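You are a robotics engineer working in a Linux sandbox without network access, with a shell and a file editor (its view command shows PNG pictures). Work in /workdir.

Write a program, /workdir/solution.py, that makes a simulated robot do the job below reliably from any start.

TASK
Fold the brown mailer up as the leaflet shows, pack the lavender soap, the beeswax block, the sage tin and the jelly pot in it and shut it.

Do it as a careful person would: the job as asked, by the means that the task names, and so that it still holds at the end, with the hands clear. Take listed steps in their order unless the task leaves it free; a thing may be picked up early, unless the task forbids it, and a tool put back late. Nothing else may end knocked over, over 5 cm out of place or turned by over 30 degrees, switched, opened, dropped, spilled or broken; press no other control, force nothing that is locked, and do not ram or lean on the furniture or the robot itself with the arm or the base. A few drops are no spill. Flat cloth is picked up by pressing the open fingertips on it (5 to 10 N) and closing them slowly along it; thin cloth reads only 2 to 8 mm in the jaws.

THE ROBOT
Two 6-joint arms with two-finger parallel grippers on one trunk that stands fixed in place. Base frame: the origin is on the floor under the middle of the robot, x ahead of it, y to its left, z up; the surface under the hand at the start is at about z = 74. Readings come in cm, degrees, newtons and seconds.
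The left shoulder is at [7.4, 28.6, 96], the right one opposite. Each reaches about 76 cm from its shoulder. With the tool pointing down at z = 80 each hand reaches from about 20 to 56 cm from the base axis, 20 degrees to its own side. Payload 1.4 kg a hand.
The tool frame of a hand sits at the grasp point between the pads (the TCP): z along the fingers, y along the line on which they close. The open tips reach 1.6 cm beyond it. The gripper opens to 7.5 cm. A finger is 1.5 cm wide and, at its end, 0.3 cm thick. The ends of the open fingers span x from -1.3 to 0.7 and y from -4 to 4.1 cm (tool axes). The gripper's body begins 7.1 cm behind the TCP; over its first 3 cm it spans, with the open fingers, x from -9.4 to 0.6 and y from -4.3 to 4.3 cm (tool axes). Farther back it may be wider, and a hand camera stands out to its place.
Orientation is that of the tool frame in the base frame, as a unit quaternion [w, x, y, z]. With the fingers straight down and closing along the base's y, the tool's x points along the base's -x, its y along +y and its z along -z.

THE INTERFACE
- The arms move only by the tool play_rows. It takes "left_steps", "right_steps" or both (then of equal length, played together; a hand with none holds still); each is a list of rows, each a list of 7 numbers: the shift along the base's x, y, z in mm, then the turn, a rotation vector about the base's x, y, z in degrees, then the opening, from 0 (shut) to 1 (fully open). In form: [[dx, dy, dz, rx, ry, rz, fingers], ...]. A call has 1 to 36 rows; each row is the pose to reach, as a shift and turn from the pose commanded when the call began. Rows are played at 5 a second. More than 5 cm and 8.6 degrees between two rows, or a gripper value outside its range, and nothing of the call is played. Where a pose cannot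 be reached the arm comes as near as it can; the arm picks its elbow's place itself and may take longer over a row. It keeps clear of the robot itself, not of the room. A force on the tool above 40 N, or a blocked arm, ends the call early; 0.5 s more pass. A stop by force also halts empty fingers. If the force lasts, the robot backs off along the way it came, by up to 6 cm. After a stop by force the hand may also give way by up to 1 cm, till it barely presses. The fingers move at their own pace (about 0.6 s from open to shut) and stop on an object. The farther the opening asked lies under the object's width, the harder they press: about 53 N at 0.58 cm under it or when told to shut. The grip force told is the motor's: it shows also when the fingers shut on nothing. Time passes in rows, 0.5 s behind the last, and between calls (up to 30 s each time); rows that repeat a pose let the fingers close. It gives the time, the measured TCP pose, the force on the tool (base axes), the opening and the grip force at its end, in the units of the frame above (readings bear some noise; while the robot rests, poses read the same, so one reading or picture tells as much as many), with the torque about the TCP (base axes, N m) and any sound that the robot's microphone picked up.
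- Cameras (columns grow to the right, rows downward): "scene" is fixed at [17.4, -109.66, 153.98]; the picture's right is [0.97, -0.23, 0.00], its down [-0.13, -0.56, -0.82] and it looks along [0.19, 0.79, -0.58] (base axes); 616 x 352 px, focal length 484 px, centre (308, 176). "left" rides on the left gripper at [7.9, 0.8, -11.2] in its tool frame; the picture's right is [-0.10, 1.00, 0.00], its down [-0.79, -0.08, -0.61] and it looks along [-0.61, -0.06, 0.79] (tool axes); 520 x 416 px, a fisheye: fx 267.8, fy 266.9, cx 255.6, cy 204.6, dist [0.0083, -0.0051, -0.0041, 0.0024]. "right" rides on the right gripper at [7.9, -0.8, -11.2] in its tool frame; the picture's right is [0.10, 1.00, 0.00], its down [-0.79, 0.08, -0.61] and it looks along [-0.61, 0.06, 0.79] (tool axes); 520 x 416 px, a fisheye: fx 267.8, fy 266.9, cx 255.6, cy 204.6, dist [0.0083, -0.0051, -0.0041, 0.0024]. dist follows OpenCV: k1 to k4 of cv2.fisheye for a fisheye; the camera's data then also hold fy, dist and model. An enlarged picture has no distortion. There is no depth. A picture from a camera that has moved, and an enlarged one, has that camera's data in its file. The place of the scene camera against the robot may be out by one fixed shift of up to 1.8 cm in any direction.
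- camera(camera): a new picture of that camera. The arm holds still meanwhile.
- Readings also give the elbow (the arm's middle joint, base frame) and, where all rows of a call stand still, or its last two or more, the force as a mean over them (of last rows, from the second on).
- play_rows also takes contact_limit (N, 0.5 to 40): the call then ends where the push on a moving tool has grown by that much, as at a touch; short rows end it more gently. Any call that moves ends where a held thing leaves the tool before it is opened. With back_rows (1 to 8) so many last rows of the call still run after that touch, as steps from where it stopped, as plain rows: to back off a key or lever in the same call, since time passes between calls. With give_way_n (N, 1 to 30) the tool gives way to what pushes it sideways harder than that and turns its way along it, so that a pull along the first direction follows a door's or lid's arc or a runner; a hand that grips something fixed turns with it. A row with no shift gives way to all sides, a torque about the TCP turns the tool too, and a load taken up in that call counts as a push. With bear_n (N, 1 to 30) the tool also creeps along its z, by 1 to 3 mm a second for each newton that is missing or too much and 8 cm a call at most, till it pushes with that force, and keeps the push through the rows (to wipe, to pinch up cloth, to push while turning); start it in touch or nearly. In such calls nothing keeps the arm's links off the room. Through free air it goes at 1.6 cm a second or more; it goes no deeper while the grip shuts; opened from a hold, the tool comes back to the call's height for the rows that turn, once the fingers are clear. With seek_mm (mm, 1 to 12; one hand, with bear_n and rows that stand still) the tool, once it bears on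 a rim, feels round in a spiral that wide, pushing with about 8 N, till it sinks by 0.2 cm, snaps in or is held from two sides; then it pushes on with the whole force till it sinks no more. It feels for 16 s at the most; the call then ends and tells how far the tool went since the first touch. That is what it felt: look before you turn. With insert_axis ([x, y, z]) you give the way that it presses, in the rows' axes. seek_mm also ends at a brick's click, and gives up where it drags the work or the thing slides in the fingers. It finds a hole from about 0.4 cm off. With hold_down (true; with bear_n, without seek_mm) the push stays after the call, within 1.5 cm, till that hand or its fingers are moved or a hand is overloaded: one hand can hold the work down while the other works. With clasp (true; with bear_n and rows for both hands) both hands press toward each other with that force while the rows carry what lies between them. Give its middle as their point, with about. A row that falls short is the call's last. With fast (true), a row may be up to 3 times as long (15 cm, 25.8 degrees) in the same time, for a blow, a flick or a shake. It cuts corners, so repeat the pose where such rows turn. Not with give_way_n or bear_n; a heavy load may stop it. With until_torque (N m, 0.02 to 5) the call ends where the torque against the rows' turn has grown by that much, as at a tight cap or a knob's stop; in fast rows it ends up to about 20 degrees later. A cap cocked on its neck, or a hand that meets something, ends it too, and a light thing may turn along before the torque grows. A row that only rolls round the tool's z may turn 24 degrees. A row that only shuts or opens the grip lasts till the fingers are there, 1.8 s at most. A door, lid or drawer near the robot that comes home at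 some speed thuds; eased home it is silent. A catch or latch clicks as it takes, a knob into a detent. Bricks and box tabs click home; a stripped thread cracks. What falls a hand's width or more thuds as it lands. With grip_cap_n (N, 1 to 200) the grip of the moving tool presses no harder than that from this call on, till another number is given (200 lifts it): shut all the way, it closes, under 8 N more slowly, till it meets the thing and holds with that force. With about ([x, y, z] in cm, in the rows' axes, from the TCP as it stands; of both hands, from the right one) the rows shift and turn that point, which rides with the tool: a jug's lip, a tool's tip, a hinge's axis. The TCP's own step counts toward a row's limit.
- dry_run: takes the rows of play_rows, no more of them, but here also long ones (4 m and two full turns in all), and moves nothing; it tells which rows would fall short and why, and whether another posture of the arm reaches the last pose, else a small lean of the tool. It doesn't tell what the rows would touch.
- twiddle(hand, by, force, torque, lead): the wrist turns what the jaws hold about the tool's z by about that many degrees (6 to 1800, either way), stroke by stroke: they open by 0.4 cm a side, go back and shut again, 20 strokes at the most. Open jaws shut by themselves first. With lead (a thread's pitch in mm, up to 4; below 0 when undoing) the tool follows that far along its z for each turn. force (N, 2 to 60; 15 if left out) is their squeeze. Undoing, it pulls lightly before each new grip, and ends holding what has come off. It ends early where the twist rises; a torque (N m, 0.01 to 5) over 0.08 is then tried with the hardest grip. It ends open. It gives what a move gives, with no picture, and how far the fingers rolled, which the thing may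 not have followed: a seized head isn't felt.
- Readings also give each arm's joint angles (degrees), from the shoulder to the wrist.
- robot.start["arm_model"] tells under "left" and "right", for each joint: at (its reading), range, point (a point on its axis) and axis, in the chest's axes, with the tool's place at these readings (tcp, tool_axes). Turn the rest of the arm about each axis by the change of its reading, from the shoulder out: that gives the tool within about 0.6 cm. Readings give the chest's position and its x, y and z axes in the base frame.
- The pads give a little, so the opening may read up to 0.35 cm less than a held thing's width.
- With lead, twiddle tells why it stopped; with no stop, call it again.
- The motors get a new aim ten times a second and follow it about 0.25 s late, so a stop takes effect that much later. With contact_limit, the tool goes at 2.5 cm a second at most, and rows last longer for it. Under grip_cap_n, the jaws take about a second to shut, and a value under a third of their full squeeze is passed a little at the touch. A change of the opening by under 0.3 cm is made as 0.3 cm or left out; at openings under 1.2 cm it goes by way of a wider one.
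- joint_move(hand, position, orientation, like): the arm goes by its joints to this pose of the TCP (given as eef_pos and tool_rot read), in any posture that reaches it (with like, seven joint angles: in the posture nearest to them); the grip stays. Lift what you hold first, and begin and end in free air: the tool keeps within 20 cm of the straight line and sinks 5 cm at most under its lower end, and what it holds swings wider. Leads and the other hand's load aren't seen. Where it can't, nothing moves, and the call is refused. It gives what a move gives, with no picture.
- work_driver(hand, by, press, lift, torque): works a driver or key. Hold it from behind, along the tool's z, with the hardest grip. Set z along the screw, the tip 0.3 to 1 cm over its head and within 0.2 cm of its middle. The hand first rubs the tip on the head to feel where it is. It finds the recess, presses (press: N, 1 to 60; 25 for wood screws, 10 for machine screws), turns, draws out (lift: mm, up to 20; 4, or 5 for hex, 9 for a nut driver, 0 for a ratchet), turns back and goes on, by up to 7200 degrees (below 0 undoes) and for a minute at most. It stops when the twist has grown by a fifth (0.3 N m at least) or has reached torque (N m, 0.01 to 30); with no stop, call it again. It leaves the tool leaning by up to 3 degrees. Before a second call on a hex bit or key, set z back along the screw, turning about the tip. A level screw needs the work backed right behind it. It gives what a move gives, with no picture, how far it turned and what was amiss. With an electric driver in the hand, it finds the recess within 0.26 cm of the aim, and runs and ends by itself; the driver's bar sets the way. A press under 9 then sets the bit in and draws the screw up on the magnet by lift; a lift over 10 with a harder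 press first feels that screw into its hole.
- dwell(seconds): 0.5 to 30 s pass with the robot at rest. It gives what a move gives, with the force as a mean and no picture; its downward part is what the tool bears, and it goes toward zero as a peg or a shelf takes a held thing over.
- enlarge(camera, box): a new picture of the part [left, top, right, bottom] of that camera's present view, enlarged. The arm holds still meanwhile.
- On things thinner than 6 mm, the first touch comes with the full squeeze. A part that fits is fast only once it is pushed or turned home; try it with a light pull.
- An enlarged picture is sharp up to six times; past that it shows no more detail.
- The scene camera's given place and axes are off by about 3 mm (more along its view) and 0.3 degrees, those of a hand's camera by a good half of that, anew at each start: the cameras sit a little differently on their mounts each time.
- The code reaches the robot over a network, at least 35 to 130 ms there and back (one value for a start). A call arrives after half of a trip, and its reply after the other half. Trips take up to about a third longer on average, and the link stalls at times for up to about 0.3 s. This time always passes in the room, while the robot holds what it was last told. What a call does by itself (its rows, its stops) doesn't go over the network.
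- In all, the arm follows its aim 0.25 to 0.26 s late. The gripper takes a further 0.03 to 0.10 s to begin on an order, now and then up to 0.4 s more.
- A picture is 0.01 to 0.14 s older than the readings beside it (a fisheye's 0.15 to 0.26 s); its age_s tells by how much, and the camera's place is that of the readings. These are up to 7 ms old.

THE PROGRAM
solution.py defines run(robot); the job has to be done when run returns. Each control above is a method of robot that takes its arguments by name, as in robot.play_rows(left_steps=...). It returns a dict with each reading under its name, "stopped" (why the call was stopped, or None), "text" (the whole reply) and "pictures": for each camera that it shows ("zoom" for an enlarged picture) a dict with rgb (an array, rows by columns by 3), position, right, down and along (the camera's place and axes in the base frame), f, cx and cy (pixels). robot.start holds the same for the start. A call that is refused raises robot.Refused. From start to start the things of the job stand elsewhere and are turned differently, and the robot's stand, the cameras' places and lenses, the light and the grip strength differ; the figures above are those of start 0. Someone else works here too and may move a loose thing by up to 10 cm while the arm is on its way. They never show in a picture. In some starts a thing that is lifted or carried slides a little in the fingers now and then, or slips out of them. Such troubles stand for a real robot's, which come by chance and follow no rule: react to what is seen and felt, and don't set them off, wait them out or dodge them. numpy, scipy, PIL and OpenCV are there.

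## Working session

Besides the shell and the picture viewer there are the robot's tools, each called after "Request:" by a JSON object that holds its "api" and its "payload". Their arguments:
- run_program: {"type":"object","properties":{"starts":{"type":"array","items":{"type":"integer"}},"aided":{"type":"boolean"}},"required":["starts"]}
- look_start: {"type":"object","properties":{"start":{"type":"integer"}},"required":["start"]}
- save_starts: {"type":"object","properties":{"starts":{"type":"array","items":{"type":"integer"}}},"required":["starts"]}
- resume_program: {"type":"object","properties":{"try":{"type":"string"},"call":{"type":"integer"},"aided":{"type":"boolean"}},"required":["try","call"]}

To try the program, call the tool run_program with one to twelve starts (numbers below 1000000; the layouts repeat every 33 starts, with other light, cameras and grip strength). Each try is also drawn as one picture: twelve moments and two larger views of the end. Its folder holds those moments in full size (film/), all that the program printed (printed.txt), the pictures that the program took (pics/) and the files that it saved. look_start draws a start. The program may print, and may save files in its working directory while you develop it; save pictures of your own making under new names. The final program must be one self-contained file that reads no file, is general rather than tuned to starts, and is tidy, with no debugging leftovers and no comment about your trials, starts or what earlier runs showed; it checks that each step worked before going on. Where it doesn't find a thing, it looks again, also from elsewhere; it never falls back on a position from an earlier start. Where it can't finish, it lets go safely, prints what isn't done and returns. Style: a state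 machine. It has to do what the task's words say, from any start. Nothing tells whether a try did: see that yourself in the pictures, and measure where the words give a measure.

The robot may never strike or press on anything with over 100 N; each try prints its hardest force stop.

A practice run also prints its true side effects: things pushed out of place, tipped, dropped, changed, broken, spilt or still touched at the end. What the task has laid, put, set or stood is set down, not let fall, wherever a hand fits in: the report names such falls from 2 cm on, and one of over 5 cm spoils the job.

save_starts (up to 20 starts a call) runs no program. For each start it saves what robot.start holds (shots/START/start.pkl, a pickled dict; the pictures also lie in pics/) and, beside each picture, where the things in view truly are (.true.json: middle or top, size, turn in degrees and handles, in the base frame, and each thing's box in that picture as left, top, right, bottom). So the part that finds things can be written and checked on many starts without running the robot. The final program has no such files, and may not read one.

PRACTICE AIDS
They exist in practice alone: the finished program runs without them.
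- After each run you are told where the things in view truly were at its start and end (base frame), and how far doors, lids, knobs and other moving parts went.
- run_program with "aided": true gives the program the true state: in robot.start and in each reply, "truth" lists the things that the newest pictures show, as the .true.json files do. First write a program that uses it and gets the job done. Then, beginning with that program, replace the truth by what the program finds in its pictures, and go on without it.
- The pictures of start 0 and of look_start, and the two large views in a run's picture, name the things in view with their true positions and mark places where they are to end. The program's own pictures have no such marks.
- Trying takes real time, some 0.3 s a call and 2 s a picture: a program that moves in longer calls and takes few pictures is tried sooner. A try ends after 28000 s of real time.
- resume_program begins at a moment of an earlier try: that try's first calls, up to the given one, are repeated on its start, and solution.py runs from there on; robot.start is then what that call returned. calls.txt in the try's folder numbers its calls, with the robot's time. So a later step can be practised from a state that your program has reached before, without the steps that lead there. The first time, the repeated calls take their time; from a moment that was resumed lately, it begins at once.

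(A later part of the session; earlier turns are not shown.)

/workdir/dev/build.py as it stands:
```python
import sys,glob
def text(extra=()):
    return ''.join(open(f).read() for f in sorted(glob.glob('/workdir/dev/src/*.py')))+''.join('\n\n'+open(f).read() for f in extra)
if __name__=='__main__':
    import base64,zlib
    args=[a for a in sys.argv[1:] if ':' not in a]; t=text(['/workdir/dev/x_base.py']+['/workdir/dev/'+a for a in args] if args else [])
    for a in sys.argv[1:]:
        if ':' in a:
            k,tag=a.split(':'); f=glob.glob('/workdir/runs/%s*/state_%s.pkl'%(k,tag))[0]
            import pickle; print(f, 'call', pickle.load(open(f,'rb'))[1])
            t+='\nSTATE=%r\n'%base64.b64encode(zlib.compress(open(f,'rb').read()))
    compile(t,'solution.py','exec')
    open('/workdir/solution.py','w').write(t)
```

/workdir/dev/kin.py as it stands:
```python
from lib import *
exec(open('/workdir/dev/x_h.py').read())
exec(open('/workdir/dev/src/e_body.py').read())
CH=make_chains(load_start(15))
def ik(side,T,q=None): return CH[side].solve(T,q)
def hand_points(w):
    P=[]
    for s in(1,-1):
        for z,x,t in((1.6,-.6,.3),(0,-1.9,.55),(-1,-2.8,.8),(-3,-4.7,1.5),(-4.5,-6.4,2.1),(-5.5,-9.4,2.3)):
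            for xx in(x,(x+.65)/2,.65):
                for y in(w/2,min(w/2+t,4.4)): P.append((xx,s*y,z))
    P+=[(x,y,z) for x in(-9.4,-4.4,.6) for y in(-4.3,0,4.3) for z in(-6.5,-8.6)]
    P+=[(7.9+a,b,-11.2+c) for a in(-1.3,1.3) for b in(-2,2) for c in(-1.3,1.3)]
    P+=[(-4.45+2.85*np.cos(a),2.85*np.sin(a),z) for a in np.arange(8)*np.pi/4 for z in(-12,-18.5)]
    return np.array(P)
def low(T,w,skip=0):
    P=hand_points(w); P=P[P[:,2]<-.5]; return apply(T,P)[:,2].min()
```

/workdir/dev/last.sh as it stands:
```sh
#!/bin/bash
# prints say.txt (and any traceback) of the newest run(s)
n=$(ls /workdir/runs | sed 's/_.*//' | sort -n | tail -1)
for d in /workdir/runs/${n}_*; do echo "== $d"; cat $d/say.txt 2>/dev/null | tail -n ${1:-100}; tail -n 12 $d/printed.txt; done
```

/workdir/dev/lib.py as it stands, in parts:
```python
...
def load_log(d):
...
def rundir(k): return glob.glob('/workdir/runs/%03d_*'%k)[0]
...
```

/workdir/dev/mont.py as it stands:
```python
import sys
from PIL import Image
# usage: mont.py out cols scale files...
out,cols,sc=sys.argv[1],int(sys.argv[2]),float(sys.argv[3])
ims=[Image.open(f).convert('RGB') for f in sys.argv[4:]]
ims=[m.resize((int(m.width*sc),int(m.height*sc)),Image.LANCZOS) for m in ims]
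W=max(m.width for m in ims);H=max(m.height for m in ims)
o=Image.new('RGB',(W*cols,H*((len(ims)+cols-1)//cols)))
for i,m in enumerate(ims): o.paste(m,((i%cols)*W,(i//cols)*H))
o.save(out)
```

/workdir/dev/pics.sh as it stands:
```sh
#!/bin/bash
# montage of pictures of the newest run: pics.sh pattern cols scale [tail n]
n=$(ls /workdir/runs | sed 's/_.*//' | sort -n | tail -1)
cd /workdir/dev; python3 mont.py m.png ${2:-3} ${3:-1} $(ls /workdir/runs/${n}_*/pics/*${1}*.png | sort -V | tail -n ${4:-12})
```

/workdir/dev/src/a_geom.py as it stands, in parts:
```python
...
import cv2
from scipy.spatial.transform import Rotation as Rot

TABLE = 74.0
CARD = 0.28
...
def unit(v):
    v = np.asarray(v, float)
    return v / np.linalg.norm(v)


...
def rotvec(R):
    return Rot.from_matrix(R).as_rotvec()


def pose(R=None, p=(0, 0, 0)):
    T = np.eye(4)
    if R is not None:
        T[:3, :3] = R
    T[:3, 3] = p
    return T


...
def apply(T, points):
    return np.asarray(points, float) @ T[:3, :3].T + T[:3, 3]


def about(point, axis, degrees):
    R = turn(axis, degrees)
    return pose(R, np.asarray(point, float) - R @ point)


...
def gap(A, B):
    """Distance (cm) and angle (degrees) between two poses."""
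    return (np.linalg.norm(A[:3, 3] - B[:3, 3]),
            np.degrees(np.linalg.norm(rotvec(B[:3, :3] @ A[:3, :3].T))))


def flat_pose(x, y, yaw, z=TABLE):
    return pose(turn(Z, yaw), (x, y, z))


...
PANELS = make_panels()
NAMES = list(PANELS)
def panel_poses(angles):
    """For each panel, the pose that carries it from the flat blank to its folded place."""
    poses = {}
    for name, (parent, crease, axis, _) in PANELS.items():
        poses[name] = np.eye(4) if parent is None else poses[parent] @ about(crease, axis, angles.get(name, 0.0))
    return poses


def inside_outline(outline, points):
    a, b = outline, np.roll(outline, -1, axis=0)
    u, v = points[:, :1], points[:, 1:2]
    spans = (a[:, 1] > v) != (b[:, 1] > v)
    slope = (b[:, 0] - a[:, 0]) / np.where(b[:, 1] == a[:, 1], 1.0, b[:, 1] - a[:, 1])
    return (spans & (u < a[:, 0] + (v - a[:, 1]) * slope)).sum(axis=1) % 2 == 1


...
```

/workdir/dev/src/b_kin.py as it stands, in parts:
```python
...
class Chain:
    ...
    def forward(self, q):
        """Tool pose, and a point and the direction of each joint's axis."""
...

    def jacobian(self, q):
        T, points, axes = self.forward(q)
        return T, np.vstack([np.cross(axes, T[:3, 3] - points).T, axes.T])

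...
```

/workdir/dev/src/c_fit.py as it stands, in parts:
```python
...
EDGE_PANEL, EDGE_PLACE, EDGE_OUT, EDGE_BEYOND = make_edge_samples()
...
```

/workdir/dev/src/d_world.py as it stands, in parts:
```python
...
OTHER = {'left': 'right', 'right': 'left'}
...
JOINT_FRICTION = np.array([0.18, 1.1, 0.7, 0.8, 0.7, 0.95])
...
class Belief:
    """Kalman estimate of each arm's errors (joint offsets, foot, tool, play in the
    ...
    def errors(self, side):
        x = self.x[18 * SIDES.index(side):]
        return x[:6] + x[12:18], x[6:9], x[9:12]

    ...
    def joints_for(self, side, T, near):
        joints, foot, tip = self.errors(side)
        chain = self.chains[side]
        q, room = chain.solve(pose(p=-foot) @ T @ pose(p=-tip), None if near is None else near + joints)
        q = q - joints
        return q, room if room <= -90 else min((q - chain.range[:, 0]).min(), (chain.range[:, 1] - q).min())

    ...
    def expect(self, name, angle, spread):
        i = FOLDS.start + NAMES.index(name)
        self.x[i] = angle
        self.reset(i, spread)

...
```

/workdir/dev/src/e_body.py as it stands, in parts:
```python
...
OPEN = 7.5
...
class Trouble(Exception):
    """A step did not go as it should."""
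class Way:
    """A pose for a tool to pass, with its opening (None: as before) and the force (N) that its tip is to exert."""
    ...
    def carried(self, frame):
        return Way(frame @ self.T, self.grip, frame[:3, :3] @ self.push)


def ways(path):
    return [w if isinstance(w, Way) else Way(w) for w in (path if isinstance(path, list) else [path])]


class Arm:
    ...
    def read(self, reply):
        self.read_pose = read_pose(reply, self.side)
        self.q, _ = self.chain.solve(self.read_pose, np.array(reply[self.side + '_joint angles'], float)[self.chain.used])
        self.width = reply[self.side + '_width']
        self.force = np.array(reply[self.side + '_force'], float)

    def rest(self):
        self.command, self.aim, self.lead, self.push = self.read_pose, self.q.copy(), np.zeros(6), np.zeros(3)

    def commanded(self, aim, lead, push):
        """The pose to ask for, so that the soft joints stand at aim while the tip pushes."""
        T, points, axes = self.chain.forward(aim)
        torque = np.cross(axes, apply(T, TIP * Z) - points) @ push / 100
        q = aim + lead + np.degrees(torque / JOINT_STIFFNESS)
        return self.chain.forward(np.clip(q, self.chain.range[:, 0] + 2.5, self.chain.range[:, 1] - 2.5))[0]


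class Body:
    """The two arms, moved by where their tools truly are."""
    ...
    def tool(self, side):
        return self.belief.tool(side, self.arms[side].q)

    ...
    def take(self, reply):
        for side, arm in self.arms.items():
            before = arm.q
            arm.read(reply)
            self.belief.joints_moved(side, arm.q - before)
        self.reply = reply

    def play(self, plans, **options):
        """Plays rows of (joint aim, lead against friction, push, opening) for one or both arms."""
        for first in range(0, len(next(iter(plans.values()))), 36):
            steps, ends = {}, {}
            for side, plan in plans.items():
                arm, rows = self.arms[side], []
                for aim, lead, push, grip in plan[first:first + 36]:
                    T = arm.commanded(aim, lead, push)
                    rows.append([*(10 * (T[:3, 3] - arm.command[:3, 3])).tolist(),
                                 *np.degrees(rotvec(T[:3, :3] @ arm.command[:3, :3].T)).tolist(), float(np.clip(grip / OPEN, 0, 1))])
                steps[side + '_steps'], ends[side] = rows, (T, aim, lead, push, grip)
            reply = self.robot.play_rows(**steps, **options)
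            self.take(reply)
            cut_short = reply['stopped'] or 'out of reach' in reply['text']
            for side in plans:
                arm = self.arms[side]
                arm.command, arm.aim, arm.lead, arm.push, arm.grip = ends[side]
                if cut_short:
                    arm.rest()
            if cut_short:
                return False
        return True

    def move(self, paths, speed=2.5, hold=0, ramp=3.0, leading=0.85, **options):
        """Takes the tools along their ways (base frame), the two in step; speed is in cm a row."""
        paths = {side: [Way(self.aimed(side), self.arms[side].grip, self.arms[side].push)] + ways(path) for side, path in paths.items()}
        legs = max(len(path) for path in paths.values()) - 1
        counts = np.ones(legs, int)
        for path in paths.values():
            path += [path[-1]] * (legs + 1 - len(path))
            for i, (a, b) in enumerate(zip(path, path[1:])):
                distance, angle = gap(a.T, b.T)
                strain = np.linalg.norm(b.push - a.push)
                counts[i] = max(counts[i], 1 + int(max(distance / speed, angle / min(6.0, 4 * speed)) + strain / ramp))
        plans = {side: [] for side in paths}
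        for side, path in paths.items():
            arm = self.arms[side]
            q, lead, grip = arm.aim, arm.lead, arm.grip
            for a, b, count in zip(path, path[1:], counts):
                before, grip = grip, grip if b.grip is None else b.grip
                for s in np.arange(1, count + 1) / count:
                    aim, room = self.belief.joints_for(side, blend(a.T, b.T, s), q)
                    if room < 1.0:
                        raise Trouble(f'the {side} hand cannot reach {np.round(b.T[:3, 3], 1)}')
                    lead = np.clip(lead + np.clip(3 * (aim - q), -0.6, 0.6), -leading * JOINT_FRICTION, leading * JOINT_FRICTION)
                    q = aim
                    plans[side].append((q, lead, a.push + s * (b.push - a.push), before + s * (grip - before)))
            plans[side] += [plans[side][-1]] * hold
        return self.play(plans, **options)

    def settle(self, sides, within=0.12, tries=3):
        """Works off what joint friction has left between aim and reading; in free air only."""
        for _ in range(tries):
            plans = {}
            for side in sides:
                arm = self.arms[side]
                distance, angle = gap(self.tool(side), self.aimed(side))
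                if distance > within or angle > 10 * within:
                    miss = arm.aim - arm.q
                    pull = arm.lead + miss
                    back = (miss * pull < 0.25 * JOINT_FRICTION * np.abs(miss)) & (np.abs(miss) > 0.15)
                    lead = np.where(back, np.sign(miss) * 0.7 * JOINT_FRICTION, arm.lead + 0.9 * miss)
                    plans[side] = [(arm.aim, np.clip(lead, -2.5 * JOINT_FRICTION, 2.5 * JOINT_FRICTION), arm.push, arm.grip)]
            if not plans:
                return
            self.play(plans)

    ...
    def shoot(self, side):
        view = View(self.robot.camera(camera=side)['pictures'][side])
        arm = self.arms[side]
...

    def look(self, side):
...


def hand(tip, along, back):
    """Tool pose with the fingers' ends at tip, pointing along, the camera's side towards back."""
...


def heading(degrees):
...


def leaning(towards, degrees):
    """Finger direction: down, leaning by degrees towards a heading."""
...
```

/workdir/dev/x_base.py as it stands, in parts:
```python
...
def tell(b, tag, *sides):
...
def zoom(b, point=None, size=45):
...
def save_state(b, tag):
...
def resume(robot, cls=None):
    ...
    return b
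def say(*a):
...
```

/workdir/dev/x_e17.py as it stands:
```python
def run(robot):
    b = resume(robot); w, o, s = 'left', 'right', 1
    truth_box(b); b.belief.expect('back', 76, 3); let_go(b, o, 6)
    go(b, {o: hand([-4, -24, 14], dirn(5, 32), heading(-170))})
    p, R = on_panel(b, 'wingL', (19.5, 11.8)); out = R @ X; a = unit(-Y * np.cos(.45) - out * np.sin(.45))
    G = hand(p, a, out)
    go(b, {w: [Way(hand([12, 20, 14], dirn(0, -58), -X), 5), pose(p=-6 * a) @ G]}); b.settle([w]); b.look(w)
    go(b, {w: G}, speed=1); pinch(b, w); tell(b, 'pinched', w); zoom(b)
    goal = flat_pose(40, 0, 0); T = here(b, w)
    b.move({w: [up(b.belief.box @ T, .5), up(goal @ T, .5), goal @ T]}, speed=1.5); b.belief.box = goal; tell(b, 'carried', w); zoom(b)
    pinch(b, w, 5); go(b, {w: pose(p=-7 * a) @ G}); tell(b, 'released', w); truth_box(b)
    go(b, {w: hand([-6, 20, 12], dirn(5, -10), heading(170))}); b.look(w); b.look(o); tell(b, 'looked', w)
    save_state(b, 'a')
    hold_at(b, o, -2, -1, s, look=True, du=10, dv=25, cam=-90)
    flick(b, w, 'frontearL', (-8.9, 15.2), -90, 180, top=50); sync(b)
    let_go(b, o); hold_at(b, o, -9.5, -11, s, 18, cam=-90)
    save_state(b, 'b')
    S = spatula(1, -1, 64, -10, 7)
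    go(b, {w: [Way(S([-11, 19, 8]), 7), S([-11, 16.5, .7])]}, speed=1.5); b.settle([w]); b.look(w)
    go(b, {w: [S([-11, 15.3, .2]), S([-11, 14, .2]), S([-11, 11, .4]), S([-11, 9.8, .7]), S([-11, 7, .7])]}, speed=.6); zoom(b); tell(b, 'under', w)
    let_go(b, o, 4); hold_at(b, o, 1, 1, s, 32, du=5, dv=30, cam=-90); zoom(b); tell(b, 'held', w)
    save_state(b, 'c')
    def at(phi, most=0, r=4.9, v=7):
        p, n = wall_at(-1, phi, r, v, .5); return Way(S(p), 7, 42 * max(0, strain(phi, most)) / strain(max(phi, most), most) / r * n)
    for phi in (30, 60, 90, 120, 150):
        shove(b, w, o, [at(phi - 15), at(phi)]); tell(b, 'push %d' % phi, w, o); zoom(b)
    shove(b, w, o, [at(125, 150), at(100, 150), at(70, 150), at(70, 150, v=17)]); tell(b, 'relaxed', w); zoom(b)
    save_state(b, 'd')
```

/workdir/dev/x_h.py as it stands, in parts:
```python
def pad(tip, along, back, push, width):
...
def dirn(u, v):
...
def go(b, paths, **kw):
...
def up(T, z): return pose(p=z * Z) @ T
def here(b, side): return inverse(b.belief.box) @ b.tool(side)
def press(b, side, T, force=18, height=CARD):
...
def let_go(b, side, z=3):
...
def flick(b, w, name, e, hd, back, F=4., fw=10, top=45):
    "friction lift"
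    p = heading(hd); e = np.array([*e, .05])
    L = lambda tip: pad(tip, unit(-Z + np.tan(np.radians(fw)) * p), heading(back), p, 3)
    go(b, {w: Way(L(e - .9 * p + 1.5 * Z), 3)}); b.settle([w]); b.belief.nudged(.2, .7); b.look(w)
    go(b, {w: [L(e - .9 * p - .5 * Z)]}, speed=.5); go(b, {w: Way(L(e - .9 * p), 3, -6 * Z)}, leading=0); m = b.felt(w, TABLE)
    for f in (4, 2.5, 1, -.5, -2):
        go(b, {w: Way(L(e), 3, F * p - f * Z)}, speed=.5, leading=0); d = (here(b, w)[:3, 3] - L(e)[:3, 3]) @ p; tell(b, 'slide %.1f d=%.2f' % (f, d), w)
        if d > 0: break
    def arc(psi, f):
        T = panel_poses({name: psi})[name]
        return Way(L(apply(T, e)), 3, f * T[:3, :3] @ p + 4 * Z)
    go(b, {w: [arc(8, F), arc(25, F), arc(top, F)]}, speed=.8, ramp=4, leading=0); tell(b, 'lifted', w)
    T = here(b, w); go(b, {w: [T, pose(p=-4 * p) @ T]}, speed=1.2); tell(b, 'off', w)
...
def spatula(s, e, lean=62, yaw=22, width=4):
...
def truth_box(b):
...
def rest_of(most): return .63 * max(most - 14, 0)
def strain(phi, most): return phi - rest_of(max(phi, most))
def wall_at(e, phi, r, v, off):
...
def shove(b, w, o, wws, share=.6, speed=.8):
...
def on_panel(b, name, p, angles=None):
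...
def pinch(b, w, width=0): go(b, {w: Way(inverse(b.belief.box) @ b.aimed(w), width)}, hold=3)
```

View /workdir/dev/m.png

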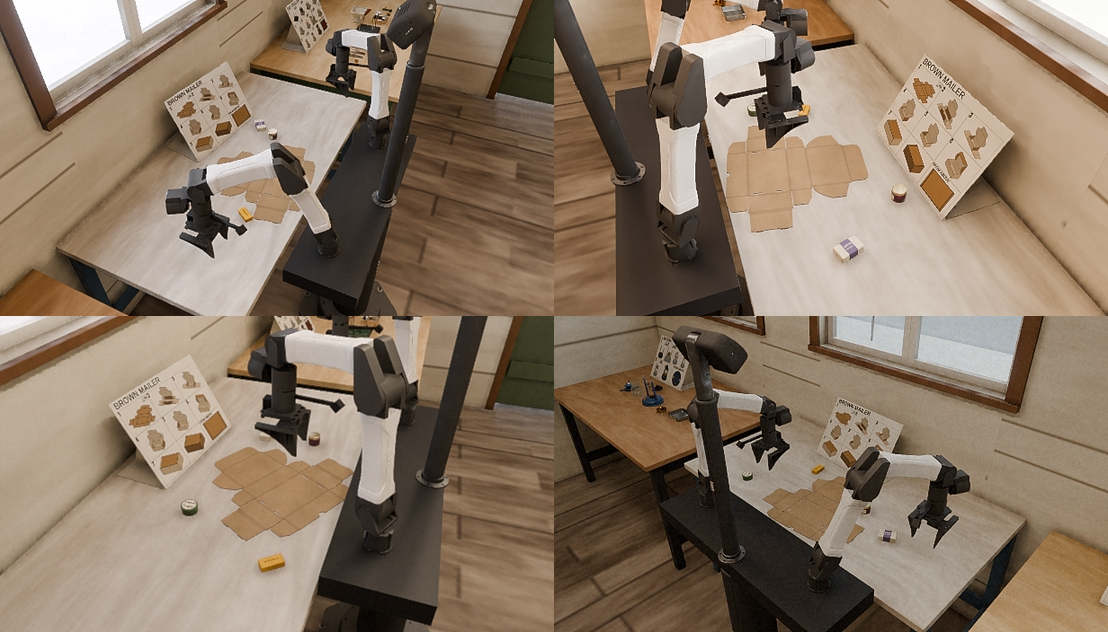

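```bash
cd /workdir/dev; python3 - <<'E'
import re
p='src/b_kin.py'; s=open(p).read()
s=s.replace('''    def jacobian(self, q):''','''    def forward_many(self, Q):
        """The same for many postures at once."""
        R, p, points, axes = np.tile(np.eye(3), (len(Q), 1, 1)), np.zeros((len(Q), 3)), [], []
        for point, axis, angles in zip(self.points, self.axes, np.radians(Q - self.at).T):
            points.append(R @ point + p)
            axes.append(R @ axis)
            R = R @ Rot.from_rotvec(angles[:, None] * axis).as_matrix()
            p = points[-1] - R @ point
        return R @ self.tool[:3, :3], R @ self.tool[:3, 3] + p, np.stack(points, 1), np.stack(axes, 1)

    def jacobian(self, q):''')
open(p,'w').write(s)
p='src/a_geom.py'; s=open(p).read()
s=s.replace("from scipy.spatial.transform","from scipy.spatial import cKDTree\nfrom scipy.spatial.transform")
open(p,'w').write(s)
E
cat > src/f_plan.py <<'E'


# ---------------------------------------------------------------- keeping clear of things

PLATE_FRONT, PLATE_TOP = 15.0, 90.5
BLADE = ((1.2, -0.5, 0.4), (0.0, -1.5, 0.55), (-1.5, -2.8, 1.0), (-3.0, -4.0, 1.5), (-4.4, -5.4, 2.1), (-5.6, -8.2, 2.3))


def hand_balls(width):
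    """Balls (x, y, z, radius; tool frame) that fill the hand, the fingers first."""
    fingers = [(x, s * min(width / 2 + t / 2, 4.3 - t / 2), z, max(t / 2, 0.3))
               for z, far, t in BLADE for s in (1, -1)
               for x in np.linspace(0.65 - max(t / 2, 0.3), far, 2 + int(-far / 1.8))]
    body = [(x, y, -7.55, 1.25) for x in (-8.3, -5.7, -3.1, -0.5) for y in (-3.2, -1.1, 1.1, 3.2)]
    wrist = [(-4.45, 0, z, 3.2) for z in (-11.0, -14.5, -18.0)]
    camera = [(7.9, 0, -11.2, 2.2), (4.5, 0, -11.3, 1.0), (2.5, 0, -11.3, 1.0), (0, 0, -11.3, 1.5)]
    return np.array(fingers + body + wrist + camera), len(fingers)


def arm_balls(belief, side, Q, width, load=None):
    """Centres (postures, balls, 3) and radii of the balls that fill hand and forearm."""
    joints, foot, tip = belief.errors(side)
    R, p, points, axes = belief.chains[side].forward_many(np.atleast_2d(Q) + joints)
    balls, _ = hand_balls(width)
    if load is not None:
        balls = np.vstack([balls, load])
    s = np.linspace(0, 1, 6)[None, :, None]
    centres = np.concatenate([np.einsum('nij,mj->nmi', R, balls[:, :3] + tip) + p[:, None],
                              points[:, 2:3] * (1 - s) + points[:, 3:4] * s,
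                              points[:, 4:5] + 1.5 * axes[:, 4:5]], axis=1) + foot
    return centres, np.r_[balls[:, 3], 6.5, 6.5, 6.0, 5.2, 4.4, 4.4, 4.0]


def make_panel_points(step=0.7):
    grid = np.stack(np.meshgrid(np.arange(-13, 31, step), np.arange(-24, 24, step)), -1).reshape(-1, 2)
    points = {}
    for i, name in enumerate(NAMES):
        inner = grid[inside_outline(PANELS[name][3], grid)]
        points[name] = np.vstack([np.c_[inner, np.full(len(inner), CARD / 2)], EDGE_PLACE[EDGE_PANEL == i]])
    return points


PANEL_POINTS = make_panel_points()


def mailer_points(box, angles, names=NAMES):
    poses = panel_poses(angles)
    return np.vstack([apply(box @ poses[name], PANEL_POINTS[name]) for name in names])


def room_to_plate(centres, radii):
    beyond = np.maximum(centres[..., [0, 2]] - (PLATE_FRONT, PLATE_TOP), 0)
    return (np.linalg.norm(beyond, axis=-1) - radii).min(axis=-1)


def room_between(centres, radii, others, other_radii):
    d = np.linalg.norm(centres[..., :, None, :] - others[..., None, :, :], axis=-1)
    return (d - radii[:, None] - other_radii).min(axis=(-1, -2))


class Route:
    """Finds a way in joint space that keeps one arm off the table, the robot and a cloud of points."""

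    def __init__(self, belief, side, width, cloud, other, load=None):
        self.belief, self.side, self.width, self.load = belief, side, width, load
        self.tree, self.other = cKDTree(cloud), other
        self.range = belief.chains[side].range + (6, -6)
        self.random = np.random.default_rng(0)

    def room(self, Q):
        """Per posture: room (cm) to the things, the table, the robot's plate and the other arm."""
        centres, radii = arm_balls(self.belief, self.side, Q, self.width, self.load)
        things = (self.tree.query(centres, distance_upper_bound=12.0)[0] - radii).min(axis=1)
        table = (centres[..., 2] - radii).min(axis=1) - TABLE
        return np.c_[things, table, room_to_plate(centres, radii), room_between(centres, radii, *self.other)]

    def free(self, a, b):
        count = 2 + int(np.abs(b - a) @ (0.9, 0.9, 0.8, 0.5, 0.4, 0.25) / 1.2)
        Q = a + np.linspace(0, 1, count)[:, None] * (b - a)
        need = np.tile((2.2, 2.0, 1.0, 3.5), (count, 1))
        for end, room in self.ends:
            away = np.abs(Q - end) @ (0.7, 0.7, 0.6, 0.4, 0.3, 0.15)
            need = np.minimum(need, room - 0.25 + 0.12 * np.maximum(away[:, None] - 3, 0))
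        return (self.room(Q[::4]) >= need[::4]).all() and (self.room(Q) >= need).all()

    def find(self, start, goal):
        self.ends = list(zip((start, goal), self.room(np.array([start, goal]))))
        if self.free(start, goal):
            return [start, goal]
        trees = [[[start]], [[goal]]]
        for attempt in range(700):
            mine, theirs = trees[attempt % 2], trees[1 - attempt % 2]
            spread = np.array([14, 14, 16, 18, 18, 20]) * min(0.4 + attempt / 60, 2.0)
            aim = start + self.random.random() * (goal - start) + spread * self.random.normal(size=6)
            aim = np.clip(aim, *self.range.T)
            branch = min(mine, key=lambda path: np.abs(path[-1] - aim).sum())
            reach = np.abs(aim - branch[-1]).max()
            aim = branch[-1] + (aim - branch[-1]) * min(1.0, self.random.uniform(4, 40) / reach)
            if not self.free(branch[-1], aim):
                continue
            mine.append(branch + [aim])
            for path in sorted(theirs, key=lambda path: np.abs(path[-1] - aim).sum())[:2]:
                if self.free(aim, path[-1]):
                    whole = mine[-1] + path[::-1]
                    return self.shortened(whole if attempt % 2 == 0 else whole[::-1])
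        return None

    def shortened(self, path):
        for _ in range(2):
            path = [a + s * (b - a) for a, b in zip(path, path[1:]) for s in (0, 0.5)] + [path[-1]]
            short, i = [path[0]], 0
            while i < len(path) - 1:
                i = next((j for j in range(len(path) - 1, i + 1, -1) if self.free(path[i], path[j])), i + 1)
                short.append(path[i])
            path = short
        return path
E
python3 - <<'E'
p='/workdir/dev/src/e_body.py'; s=open(p).read()
s=s.replace('''    def settle(self''','''    def balls(self, side):
        centres, radii = arm_balls(self.belief, side, self.arms[side].q, self.arms[side].width)
        return centres[0], radii

    def posture(self, side, T):
        q, room = self.belief.joints_for(side, T, None)
        if room < 1.0:
            q, room = self.belief.joints_for(side, T, self.arms[side].aim)
        if room < 1.0:
            raise Trouble(f'the {side} hand cannot reach {np.round(T[:3, 3], 1)}')
        return q

    def travel(self, side, way, cloud, load=None):
        """Takes one tool through free air to a pose, around the mailer and a cloud of other things."""
        arm, way = self.arms[side], ways(way)[0]
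        grip = arm.grip if way.grip is None else way.grip
        cloud = np.vstack([cloud, mailer_points(self.belief.box, self.belief.angles)])
        route = Route(self.belief, side, max(grip, arm.width), cloud, self.balls(OTHER[side]), load)
        path = route.find(arm.aim, self.posture(side, way.T))
        if path is None:
            raise Trouble(f'no free way for the {side} hand to {np.round(way.T[:3, 3], 1)}')
        plan, lead = [], arm.lead
        for a, b in zip(path, path[1:]):
            poses = [arm.chain.forward(a + s * (b - a))[0] for s in np.linspace(0, 1, 9)]
            distance, angle = 8 * np.max([gap(A, B) for A, B in zip(poses, poses[1:])], axis=0)
            count = 1 + int(max(distance / 2.6, angle / 6.0))
            for s in np.arange(1, count + 1) / count:
                lead = np.clip(lead + np.clip(3 * (b - a) / count, -0.6, 0.6), -0.85 * JOINT_FRICTION, 0.85 * JOINT_FRICTION)
                plan.append((a + s * (b - a), lead, np.zeros(3)))
            if len(path) > 2:
                plan.append(plan[-1])
        grips = np.linspace(arm.grip, grip, len(plan) + 1)[1:]
        return self.play({side: [(*row, g) for row, g in zip(plan, grips)]})

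    def settle(self''')
open(p,'w').write(s)
E
cat >> x_h.py <<'E'
def trav(b, side, way):
    import time; t = time.time(); ok = b.travel(side, ways(way)[0].carried(b.belief.box), np.zeros((0, 3)))
    if not ok or time.time() - t > 8: say('travel', side, ok, '%.1fs' % (time.time() - t), b.reply['text'][:200] if not ok else '')
def hold_at(b, o, u, v, s, force=28, look=False, du=10, dv=25, grip=0, cam=-120):
    H = hand([u, v, CARD + .25], dirn(du, dv * s), heading(cam * s))
    trav(b, o, Way(up(H, 3), grip)); b.settle([o], .3)
    if look: b.look(o)
    press(b, o, H, force); tell(b, 'hold', o)
E
cat > k1.py <<'E'
from kin import *
import itertools
def pin(phi,s,al,el,cam,r=13,v=11.8):
    T=panel_poses({'back':phi,'wingL' if s>0 else 'wingR':el})['wingL' if s>0 else 'wingR']; p=apply(T,[6.15+r,s*v,.14]); out=T[:3,0]; a=unit(-s*T[:3,1]*np.cos(np.radians(al))-out*np.sin(np.radians(al)))
    return hand(p,a,cam*out)
if __name__=='__main__':
  for phi in(45,76):
    for cam in(1,-1):
      for el in(0,15):
        print(phi,cam,el,[(al,round(ik('left',flat_pose(40,0,0)@pin(phi,1,al,el,cam))[1]),round(low(pin(phi,1,al,el,cam),5))) for al in(-30,-15,0,15,30,45,60)])
E
python3 k1.py
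```

```text
45 1 0 [(-30, -39, -3), (-15, -19, -2), (0, -28, 0), (15, -90, 1), (30, -90, 3), (45, -90, 5), (60, -90, 7)]
45 1 15 [(-30, -28, -2), (-15, -18, 0), (0, -60, 2), (15, -19, 3), (30, -26, 6), (45, -90, 8), (60, -90, 9)]
45 -1 0 [(-30, -32, -3), (-15, -24, -1), (0, -2, 1), (15, -90, 4), (30, -90, 6), (45, -90, 8), (60, -90, 8)]
45 -1 15 [(-30, -18, -1), (-15, 13, 2), (0, 14, 4), (15, 19, 7), (30, -90, 9), (45, -90, 9), (60, -90, 9)]
76 1 0 [(-30, -125, -3), (-15, -124, 0), (0, -71, 3), (15, 13, 5), (30, 26, 7), (45, 19, 10), (60, 11, 13)]
76 1 15 [(-30, -41, -2), (-15, -26, 1), (0, -61, 3), (15, -19, 5), (30, -3, 8), (45, 2, 11), (60, 2, 13)]
76 -1 0 [(-30, -63, -2), (-15, -62, 0), (0, -2, 3), (15, 13, 7), (30, 21, 10), (45, 13, 13), (60, 1, 14)]
76 -1 15 [(-30, -56, -2), (-15, -34, 1), (0, 14, 4), (15, 21, 8), (30, 33, 11), (45, 36, 14), (60, 19, 14)]
```

```bash
cd /workdir/dev; python3 - <<'E'
s=open('x_e17.py').read()
a=s.index("    go(b, {o: hand([-4"); c=s.index("    go(b, {w: G}, speed=1)")
s=s[:a]+'''    trav(b, o, hand([-4, -24, 14], dirn(5, 32), heading(-170)))
    p, R = on_panel(b, 'wingL', (19.5, 11.8), dict(back=76, wingL=8)); out = R @ X; a = unit(-R[:, 1] * np.cos(.6) - out * np.sin(.6))
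    G = hand(p, a, -out)
    trav(b, w, Way(pose(p=-6 * a) @ G, 5)); b.settle([w]); b.look(w)
'''+s[c:]
s=s.replace("go(b, {w: hand([-6, 20, 12], dirn(5, -10), heading(170))})","trav(b, w, hand([-6, 20, 12], dirn(5, -10), heading(170)))")
s=s.replace("go(b, {w: [Way(S([-11, 19, 8]), 7), S([-11, 16.5, .7])]}, speed=1.5)","trav(b, w, Way(S([-11, 18, 3]), 7)); go(b, {w: S([-11, 16.5, .7])}, speed=1.5)")
open('x_e17.py','w').write(s)
s=open('x_h.py').read()
s=s.replace("go(b, {w: Way(L(e - .9 * p + 1.5 * Z), 3)}); b.settle","trav(b, w, Way(L(e - .9 * p + 1.5 * Z), 3)); b.settle")
open('x_h.py','w').write(s)
E
python3 - <<'E'
import sys; sys.path.insert(0,'/workdir/dev')
from kin import *
B=flat_pose(40,0,0)
for lean in (58,64,70):
  print(lean,[(yaw,[round(ik('left',B@spatula(1,-1,lean,yaw,7)(p))[1]) for p in ([-11,17,.7],[-11,7,.7],[-6,7,5],[-2,7,3])]) for yaw in(-20,-10,0,10)])
E
python3 build.py x_h.py x_e17.py 034:a
```

```text
58 [(-20, [-24, -12, -2, -6]), (-10, [-45, -5, -12, -15]), (0, [-58, -18, -25, -29]), (10, [-42, -36, -43, -47])]
64 [(-20, [-24, -27, 1, -2]), (-10, [-49, -5, -8, -12]), (0, [-49, -17, -24, -28]), (10, [-31, -38, -46, -50])]
70 [(-20, [-22, -41, -8, -1]), (-10, [-55, -20, -4, -7]), (0, [-37, -14, -21, -25]), (10, [-19, -40, -49, -54])]
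/workdir/runs/034_start15/state_a.pkl call 104
```

Request:
{"api": "resume_program", "payload": {"try": "034_start15", "call": 104, "aided": true}}

```text
start 15: the program crashed; ended at 194 s after 24 calls; force stops 1, the hardest at 40 N; side effects: gift box right side is still touched; picture: runs/036_start15/film.png
truly, at the start (base frame, cm): brown mailer middle [34.4, 0.3, 74.1], turned -90.0 degrees; lavender soap middle [55.4, -23.8, 75.2], turned -66.0 degrees; brown mailer inside top [34.8, 0.3, 74.3], turned -90.0 degrees; beeswax block middle [42.8, 37.0, 75.0], turned -31.0 degrees; sage tin middle [64.9, 20.8, 75.2], turned 13.0 degrees; jelly pot middle [63.5, -21.9, 75.9], turned -15.0 degrees; brown mailer left outer wall middle [34.3, 13.3, 74.1], turned to 0.0 degrees (shut 90.0, open 0.0); brown mailer right outer wall middle [34.5, -12.7, 74.1], turned to 0.0 degrees (shut 90.0, open 0.0); brown mailer left wall top middle [34.3, 16.8, 74.1], turned to 0.0 degrees (shut 90.0, open 0.0); brown mailer left front ear middle [25.2, 12.5, 74.1], turned to -0.0 degrees (shut 90.0, open 0.0); brown mailer right wall top middle [34.5, -16.1, 74.1], turned to 0.0 degrees (shut 90.0, open 0.0); brown mailer right front ear middle [25.3, -12.0, 74.1], turned to -0.0 degrees (shut 90.0, open 0.0); brown mailer left inner wall middle [34.3, 20.3, 74.1], turned to 0.0 degrees (shut 90.0, open 0.0); brown mailer right inner wall middle [34.6, -19.6, 74.1], turned to 0.0 degrees (shut 90.0, open 0.0); brown mailer right back ear middle [43.7, -11.8, 74.1], turned to 0.0 degrees (shut 90.0, open 0.0); brown mailer front wall middle [25.1, 0.3, 74.1], turned to 0.0 degrees (shut 90.0, open 0.0)
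truly, at the end (base frame, cm): brown mailer middle [33.1, 4.8, 74.2], turned -84.0 degrees; lavender soap middle [55.4, -23.8, 75.2], turned -66.0 degrees; brown mailer inside top [33.5, 4.8, 74.3], turned -84.0 degrees; beeswax block middle [42.8, 37.0, 75.0], turned -31.0 degrees; sage tin middle [64.9, 20.8, 75.2], turned 13.0 degrees; jelly pot middle [63.5, -21.9, 75.9], turned -15.0 degrees; brown mailer right outer wall middle [34.4, -8.2, 74.1], turned to -0.0 degrees (shut 90.0, open 0.0); brown mailer right wall top middle [34.8, -11.6, 74.2], turned to 0.6 degrees (shut 90.0, open 0.0); brown mailer right front ear middle [25.2, -8.4, 74.2], turned to 1.0 degrees (shut 90.0, open 0.0); brown mailer right inner wall middle [35.1, -15.0, 74.2], turned to 0.0 degrees (shut 90.0, open 0.0); brown mailer right back ear middle [41.9, -6.6, 76.8], turned to -1.3 degrees (shut 90.0, open 0.0); brown mailer left front ear middle [22.7, 16.0, 74.2], turned to 0.0 degrees (shut 90.0, open 0.0); brown mailer front wall middle [23.9, 3.8, 74.2], turned to 0.0 degrees (shut 90.0, open 0.0); brown mailer left outer wall middle [31.7, 17.7, 74.2], turned to 0.0 degrees (shut 90.0, open 0.0); brown mailer left wall top middle [31.4, 21.2, 74.2], turned to 0.8 degrees (shut 90.0, open 0.0); brown mailer left inner wall middle [31.0, 24.6, 74.2], turned to 0.8 degrees (shut 90.0, open 0.0)
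truly, parts that move: brown mailer left outer wall turns from 90 (shut) to 0 (open) degrees: 0 at the start, 0 to 0 on the way, 0 at the end; brown mailer right outer wall turns from 90 (shut) to 0 (open) degrees: 0 at the start, 0 to 0 on the way, -0 at the end; brown mailer left wall top turns from 90 (shut) to 0 (open) degrees: 0 at the start, 0 to 1.3 on the way, 0.8 at the end; brown mailer left front ear turns from 90 (shut) to 0 (open) degrees: -0 at the start, -0 to -0 on the way, 0 at the end; brown mailer right wall top turns from 90 (shut) to 0 (open) degrees: 0 at the start, 0 to 0.8 on the way, 0.6 at the end; brown mailer right front ear turns from 90 (shut) to 0 (open) degrees: -0 at the start, -0 to 1.3 on the way, 1 at the end; brown mailer left inner wall turns from 90 (shut) to 0 (open) degrees: 0 at the start, 0 to 1 on the way, 0.8 at the end; brown mailer right inner wall turns from 90 (shut) to 0 (open) degrees: 0 at the start, 0 to 0 on the way, 0 at the end
Traceback (most recent call last):
  File "solution.py", line 1043, in run
    flick(b, w, 'frontearL', (-8.9, 15.2), -90, 180, top=50); sync(b)
    ~~~~~^^^^^^^^^^^^^^^^^^^^^^^^^^^^^^^^^^^^^^^^^^^^^^^^^^^
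  File "solution.py", line 965, in flick
    trav(b, w, Way(L(e - .9 * p + 1.5 * Z), 3)); b.settle([w]); b.belief.nudged(.2, .7); b.look(w)
    ~~~~^^^^^^^^^^^^^^^^^^^^^^^^^^^^^^^^^^^^^^^
  File "solution.py", line 1020, in trav
    import time; t = time.time(); ok = b.travel(side, ways(way)[0].carried(b.belief.box), np.zeros((0, 3)))
                                       ~~~~~~~~^^^^^^^^^^^^^^^^^^^^^^^^^^^^^^^^^^^^^^^^^^^^^^^^^^^^^^^^^^^^
  File "solution.py", line 699, in travel
    raise Trouble(f'no free way for the {side} hand to {np.round(way.T[:3, 3], 1)}')
<run_path>.Trouble: no free way for the left hand to [20.5  9.5 77.4]
```

```bash
cd /workdir/dev; ./last.sh 40; ./pics.sh zoom 4 0.55 12
```

```text
== /workdir/runs/036_start15
#113 pinched l [ 7.7 12.2 12. ]>[ 8.7 11.8 13.1] F[0. 2. 0.] w0.0 | [31.2, -4.1, 74.2] 11 0 {'wingL': 1.7, 'backearL': 4.4, 'topL': 1.0, 'topR': 0.8, 'innerL': 0.9, 'lid': 0.5, 'frontearR': 1.2} 
#115 carried l [ 6.5 12.3 10.7]>[ 7.6 12.2 11.9] F[-3. -1.  0.] w0.0 | [32.0, -3.7, 76.3] 9 20 {'backearL': 4.4, 'topR': 0.8, 'frontearR': 1.2, 'topL': 1.0} 
#118 released l [ 8.3 17.7 16.1]>[ 9.1 17.5 17.2] F[-3. -1.  0.] w5.0 | [31.6, -3.7, 74.2] 9 0 {'wingL': -1.6, 'topR': 0.8, 'frontearR': 1.1, 'backearL': 4.4, 'backearR': -1.3, 'wingR': 1.3} 
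#121 looked l [-7.5 21.2 11.1]>[-6.3 20.5 12. ] F[ 2. -0.  0.] w5.0 | [31.6, -3.7, 74.2] 9 0 {'innerL': 0.9, 'topL': 1.0, 'topR': 0.8, 'frontearR': 1.1, 'backearL': 4.4, 'backearR': -1.3} 
STATE a at call 121
press miss 0.11
#128 hold r [-1.7 -5.1  0.1]>[-1.7 -5.1  0.1] F[ 2.  1. 13.] w0.0 | [33.1, 4.8, 74.2] 6 0 {'topR': 0.6, 'frontearR': 1.0, 'backearR': -1.3, 'topL': 0.8, 'innerL': 0.8} 
  File "solution.py", line 1043, in run
    flick(b, w, 'frontearL', (-8.9, 15.2), -90, 180, top=50); sync(b)
    ~~~~~^^^^^^^^^^^^^^^^^^^^^^^^^^^^^^^^^^^^^^^^^^^^^^^^^^^
  File "solution.py", line 965, in flick
    trav(b, w, Way(L(e - .9 * p + 1.5 * Z), 3)); b.settle([w]); b.belief.nudged(.2, .7); b.look(w)
    ~~~~^^^^^^^^^^^^^^^^^^^^^^^^^^^^^^^^^^^^^^^
  File "solution.py", line 1020, in trav
    import time; t = time.time(); ok = b.travel(side, ways(way)[0].carried(b.belief.box), np.zeros((0, 3)))
                                       ~~~~~~~~^^^^^^^^^^^^^^^^^^^^^^^^^^^^^^^^^^^^^^^^^^^^^^^^^^^^^^^^^^^^
  File "solution.py", line 699, in travel
    raise Trouble(f'no free way for the {side} hand to {np.round(way.T[:3, 3], 1)}')
<run_path>.Trouble: no free way for the left hand to [20.5  9.5 77.4]
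```

View /workdir/dev/m.png

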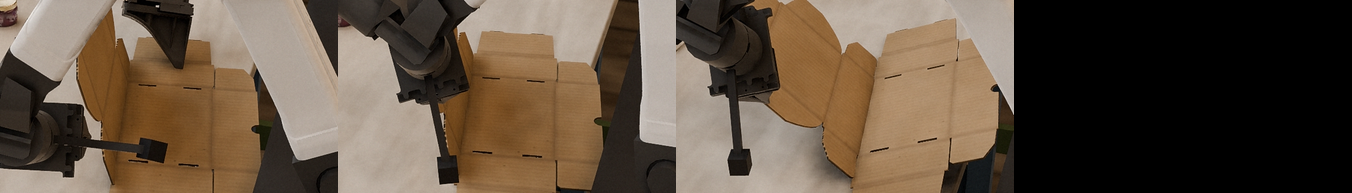

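```bash
cd /workdir/dev; python3 - <<'E'
from lib import *
for k in (34,36):
  for e in load_log(rundir(k)):
    r=e['r']
    if e['name']=='play_rows' and (r['stopped'] or 'reach' in r['text']):
        print(k,e['n'],{a:len(v) for a,v in e['kw'].items()},[x for x in r if not x.startswith(('left','right'))]); print(r['stopped']); print([l[:400] for l in r['text'].split('\n') if not l.startswith(('left_','right_','chest','truth'))][:6])
E
```

```text
34 101 {'left_steps': 5, 'right_steps': 5} ['stopped', 'text', 'time', 'chest position', 'chest axes', 'truth']
None
['time: 153.8', "left hand out of reach, approached as far as the arm can: row 4 (row 4: the arm would meet the robot's body; short by 0.8 cm and 0.0 degrees)", "left joints allow a turn about the tool's z of: [0.0, -70.0]", "right joints allow a turn about the tool's z of: [130.0, -110.0]"]
36 127 {'right_steps': 6} ['stopped', 'text', 'time', 'chest position', 'chest axes', 'stops so far', 'stopped in row 4 (right hand)', 'truth']
stopped in row 4 (right hand): the force on the tool passed its limit at 40 N (the readings are from after the stop); the commanded pose is now the measured one
['time: 192.0', "right joints allow a turn about the tool's z of: [70.0, -50.0]", 'stops so far: 1, the hardest at 40 N', 'stopped in row 4 (right hand): the force on the tool passed its limit at 40 N (the readings are from after the stop); the commanded pose is now the measured one']
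36 128 {'right_steps': 10} ['stopped', 'text', 'time', 'chest position', 'chest axes', 'stops so far', 'truth']
None
['time: 193.8', "right hand out of reach, approached as far as the arm can: row 6 (row 6: the arm would meet the robot's body; short by 1.7 cm and 3.0 degrees)", "right joints allow a turn about the tool's z of: [30.0, 0.0]", 'stops so far: 1, the hardest at 40 N']
```

```bash
cd /workdir/dev
python3 - <<'E'
p='/workdir/dev/src/e_body.py'; s=open(p).read()
a=s.index("            steps, ends = {}, {}"); c=s.index("    def move(self")
s=s[:a]+'''            steps, asked = {}, {}
            for side, plan in plans.items():
                arm = self.arms[side]
                asked[side] = [(arm.commanded(*row[:3]), *row) for row in plan[first:first + 36]]
                steps[side + '_steps'] = [[*(10 * (T[:3, 3] - arm.command[:3, 3])).tolist(),
                                           *np.degrees(rotvec(T[:3, :3] @ arm.command[:3, :3].T)).tolist(),
                                           float(np.clip(grip / OPEN, 0, 1))] for T, _, _, _, grip in asked[side]]
            reply = self.robot.play_rows(**steps, **options)
            self.take(reply)
            short = dict(re.findall(r'(left|right) hand out of reach.*?row (\\d+)', reply['text']))
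            last = min(map(int, short.values()), default=0) - 1
            for side in plans:
                arm = self.arms[side]
                arm.command, arm.aim, arm.lead, arm.push, arm.grip = asked[side][last]
                if reply['stopped'] or side in short:
                    arm.rest()
            if reply['stopped'] or short:
                return False
        return True

'''+s[c:]
open(p,'w').write(s)
p='/workdir/dev/src/a_geom.py'; s=open(p).read(); open(p,'w').write("import re\n\n"+s)
E
python3 - <<'E'
import sys; sys.path.insert(0,'/workdir/dev')
from kin import *
B=flat_pose(41,0,0); bl=Belief(CH)
for lean in (32,38,44):
 for cam in (90,-90):
  out=[]
  for hd in(0,-10,-20):
    T=B@pad([-14.5,4,.4],leaning(hd,lean),heading(hd+cam),X,7.5); q,m=ik('left',T); c,r=arm_balls(bl,'left',q,7.5); out.append((hd,round(m),round(room_to_plate(c,r)[0],1)))
  print(lean,cam,out)
E
cat > x_e18.py <<'E'
def overfold(b, w, o, s, most, to):
    hold_at(b, o, -1, -14.5 * s, s, 28, du=5, dv=32, cam=-170)
    F = lambda tip: hand(tip, dirn(0, -58 * s), -X)
    def at(phi, r=11, v=10.5, off=.6):
        p, n = wall_at(1, phi, r, v * s, off); return Way(F(p), 0, 35 * max(0, strain(phi, most)) / strain(max(phi, most), most) / r * n)
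    a = rest_of(most) - 14
    trav(b, w, at(a, v=17)); b.settle([w]); b.look(w); go(b, {w: at(a)})
    shove(b, w, o, [at(p) for p in np.linspace(a, to, 8)[1:]]); tell(b, 'pushed', w, o); zoom(b)
    most = to; a = rest_of(most) - 14
    shove(b, w, o, [at(p) for p in np.linspace(to, a, 5)[1:]] + [at(a, v=17)]); let_go(b, o, 4); b.robot.camera(camera='scene'); tell(b, 'relaxed', w)
def run(robot):
    b = resume(robot); w, o, s = 'left', 'right', 1
    truth_box(b); let_go(b, o, 5)
    overfold(b, w, o, s, 98, 132); truth_box(b); b.belief.expect('back', 75, 3)
    trav(b, o, hand([-4, -24, 14], dirn(5, 32), heading(-170)))
    p, R = on_panel(b, 'wingL', (19.5, 11.6), dict(back=75, wingL=8)); out = R @ X; a = unit(-R[:, 1] * np.cos(.6) - out * np.sin(.6))
    G = hand(p, a, -out)
    trav(b, w, Way(pose(p=-6 * a) @ G, 5)); b.settle([w]); b.look(w)
    go(b, {w: G}, speed=1); b.settle([w], .25); pinch(b, w); tell(b, 'pinched', w); zoom(b)
    goal = flat_pose(41, 0, 0); T = here(b, w)
    b.move({w: [up(b.belief.box @ T, .5), up(goal @ T, .5), goal @ T]}, speed=1.5); b.belief.box = goal; b.settle([w], .3); tell(b, 'carried', w); zoom(b); truth_box(b)
    save_state(b, 'a')
    T = here(b, w); go(b, {w: about([6.15, 0, 0], Y, 16) @ T}, speed=1); b.settle([w], .3); zoom(b); tell(b, 'tilted', w)
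    P = lambda tip, lean=36, g=7.5: pad(tip, leaning(12 * s, lean), heading(-78 * s), X, g)
    trav(b, o, Way(P([-14.5, -4, 6]), 7.5)); b.shoot(o); go(b, {o: P([-14, -4, .6])}); b.settle([o]); go(b, {o: P([-11.2, -4, .4])}, speed=.7); b.settle([o], .2); zoom(b); tell(b, 'under', o)
    go(b, {w: T}, speed=1); pinch(b, w, 5); go(b, {w: pose(p=-7 * a) @ G}); tell(b, 'released', w); zoom(b)
    save_state(b, 'b')
    w, o, s = o, w, -s
    hold_at(b, o, 1.5, 4, s, 32, du=3, dv=32, cam=-90); zoom(b)
    def at(phi, most=0, r=4.6):
        p, n = wall_at(-1, phi, r, -4, .14); g = np.interp(phi, [20, 60], [7.5, 3]); lean = np.interp(phi, [60, 140], [36, 20])
        if phi < 54:
            p = wall_at(-1, phi, 6.23, -4, .14)[0] + (6.23 - r) * leaning(0, 36); n = unit(n + .8 * X)
        return Way(P(p, lean, g), g, 42 * max(0, strain(phi, most)) / strain(max(phi, most), most) / r * n)
    for phi in (35, 60, 90, 120, 150):
        shove(b, w, o, [at(phi - 15), at(phi)]); tell(b, 'push %d' % phi, w, o); zoom(b)
    shove(b, w, o, [at(125, 150), at(100, 150), at(70, 150)]); go(b, {w: pose(p=[-1, 0, 5]) @ here(b, w)}); zoom(b); tell(b, 'relaxed', w)
    save_state(b, 'd')
E
python3 build.py x_h.py x_e18.py 033:a
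```

```text
32 90 [(0, 52, np.float64(1.8)), (-10, 46, np.float64(1.2)), (-20, 41, np.float64(0.9))]
32 -90 [(0, -25, np.float64(1.8)), (-10, -11, np.float64(2.6)), (-20, 1, np.float64(3.2))]
38 90 [(0, 49, np.float64(-0.3)), (-10, 43, np.float64(-0.8)), (-20, 37, np.float64(-1.0))]
38 -90 [(0, -26, np.float64(-0.3)), (-10, -12, np.float64(0.5)), (-20, 1, np.float64(1.5))]
44 90 [(0, 47, np.float64(-2.4)), (-10, 39, np.float64(-2.6)), (-20, 33, np.float64(-2.6))]
44 -90 [(0, -28, np.float64(-2.4)), (-10, -13, np.float64(-1.6)), (-20, 1, np.float64(-0.4))]
/workdir/runs/033_start15/state_a.pkl call 81
```

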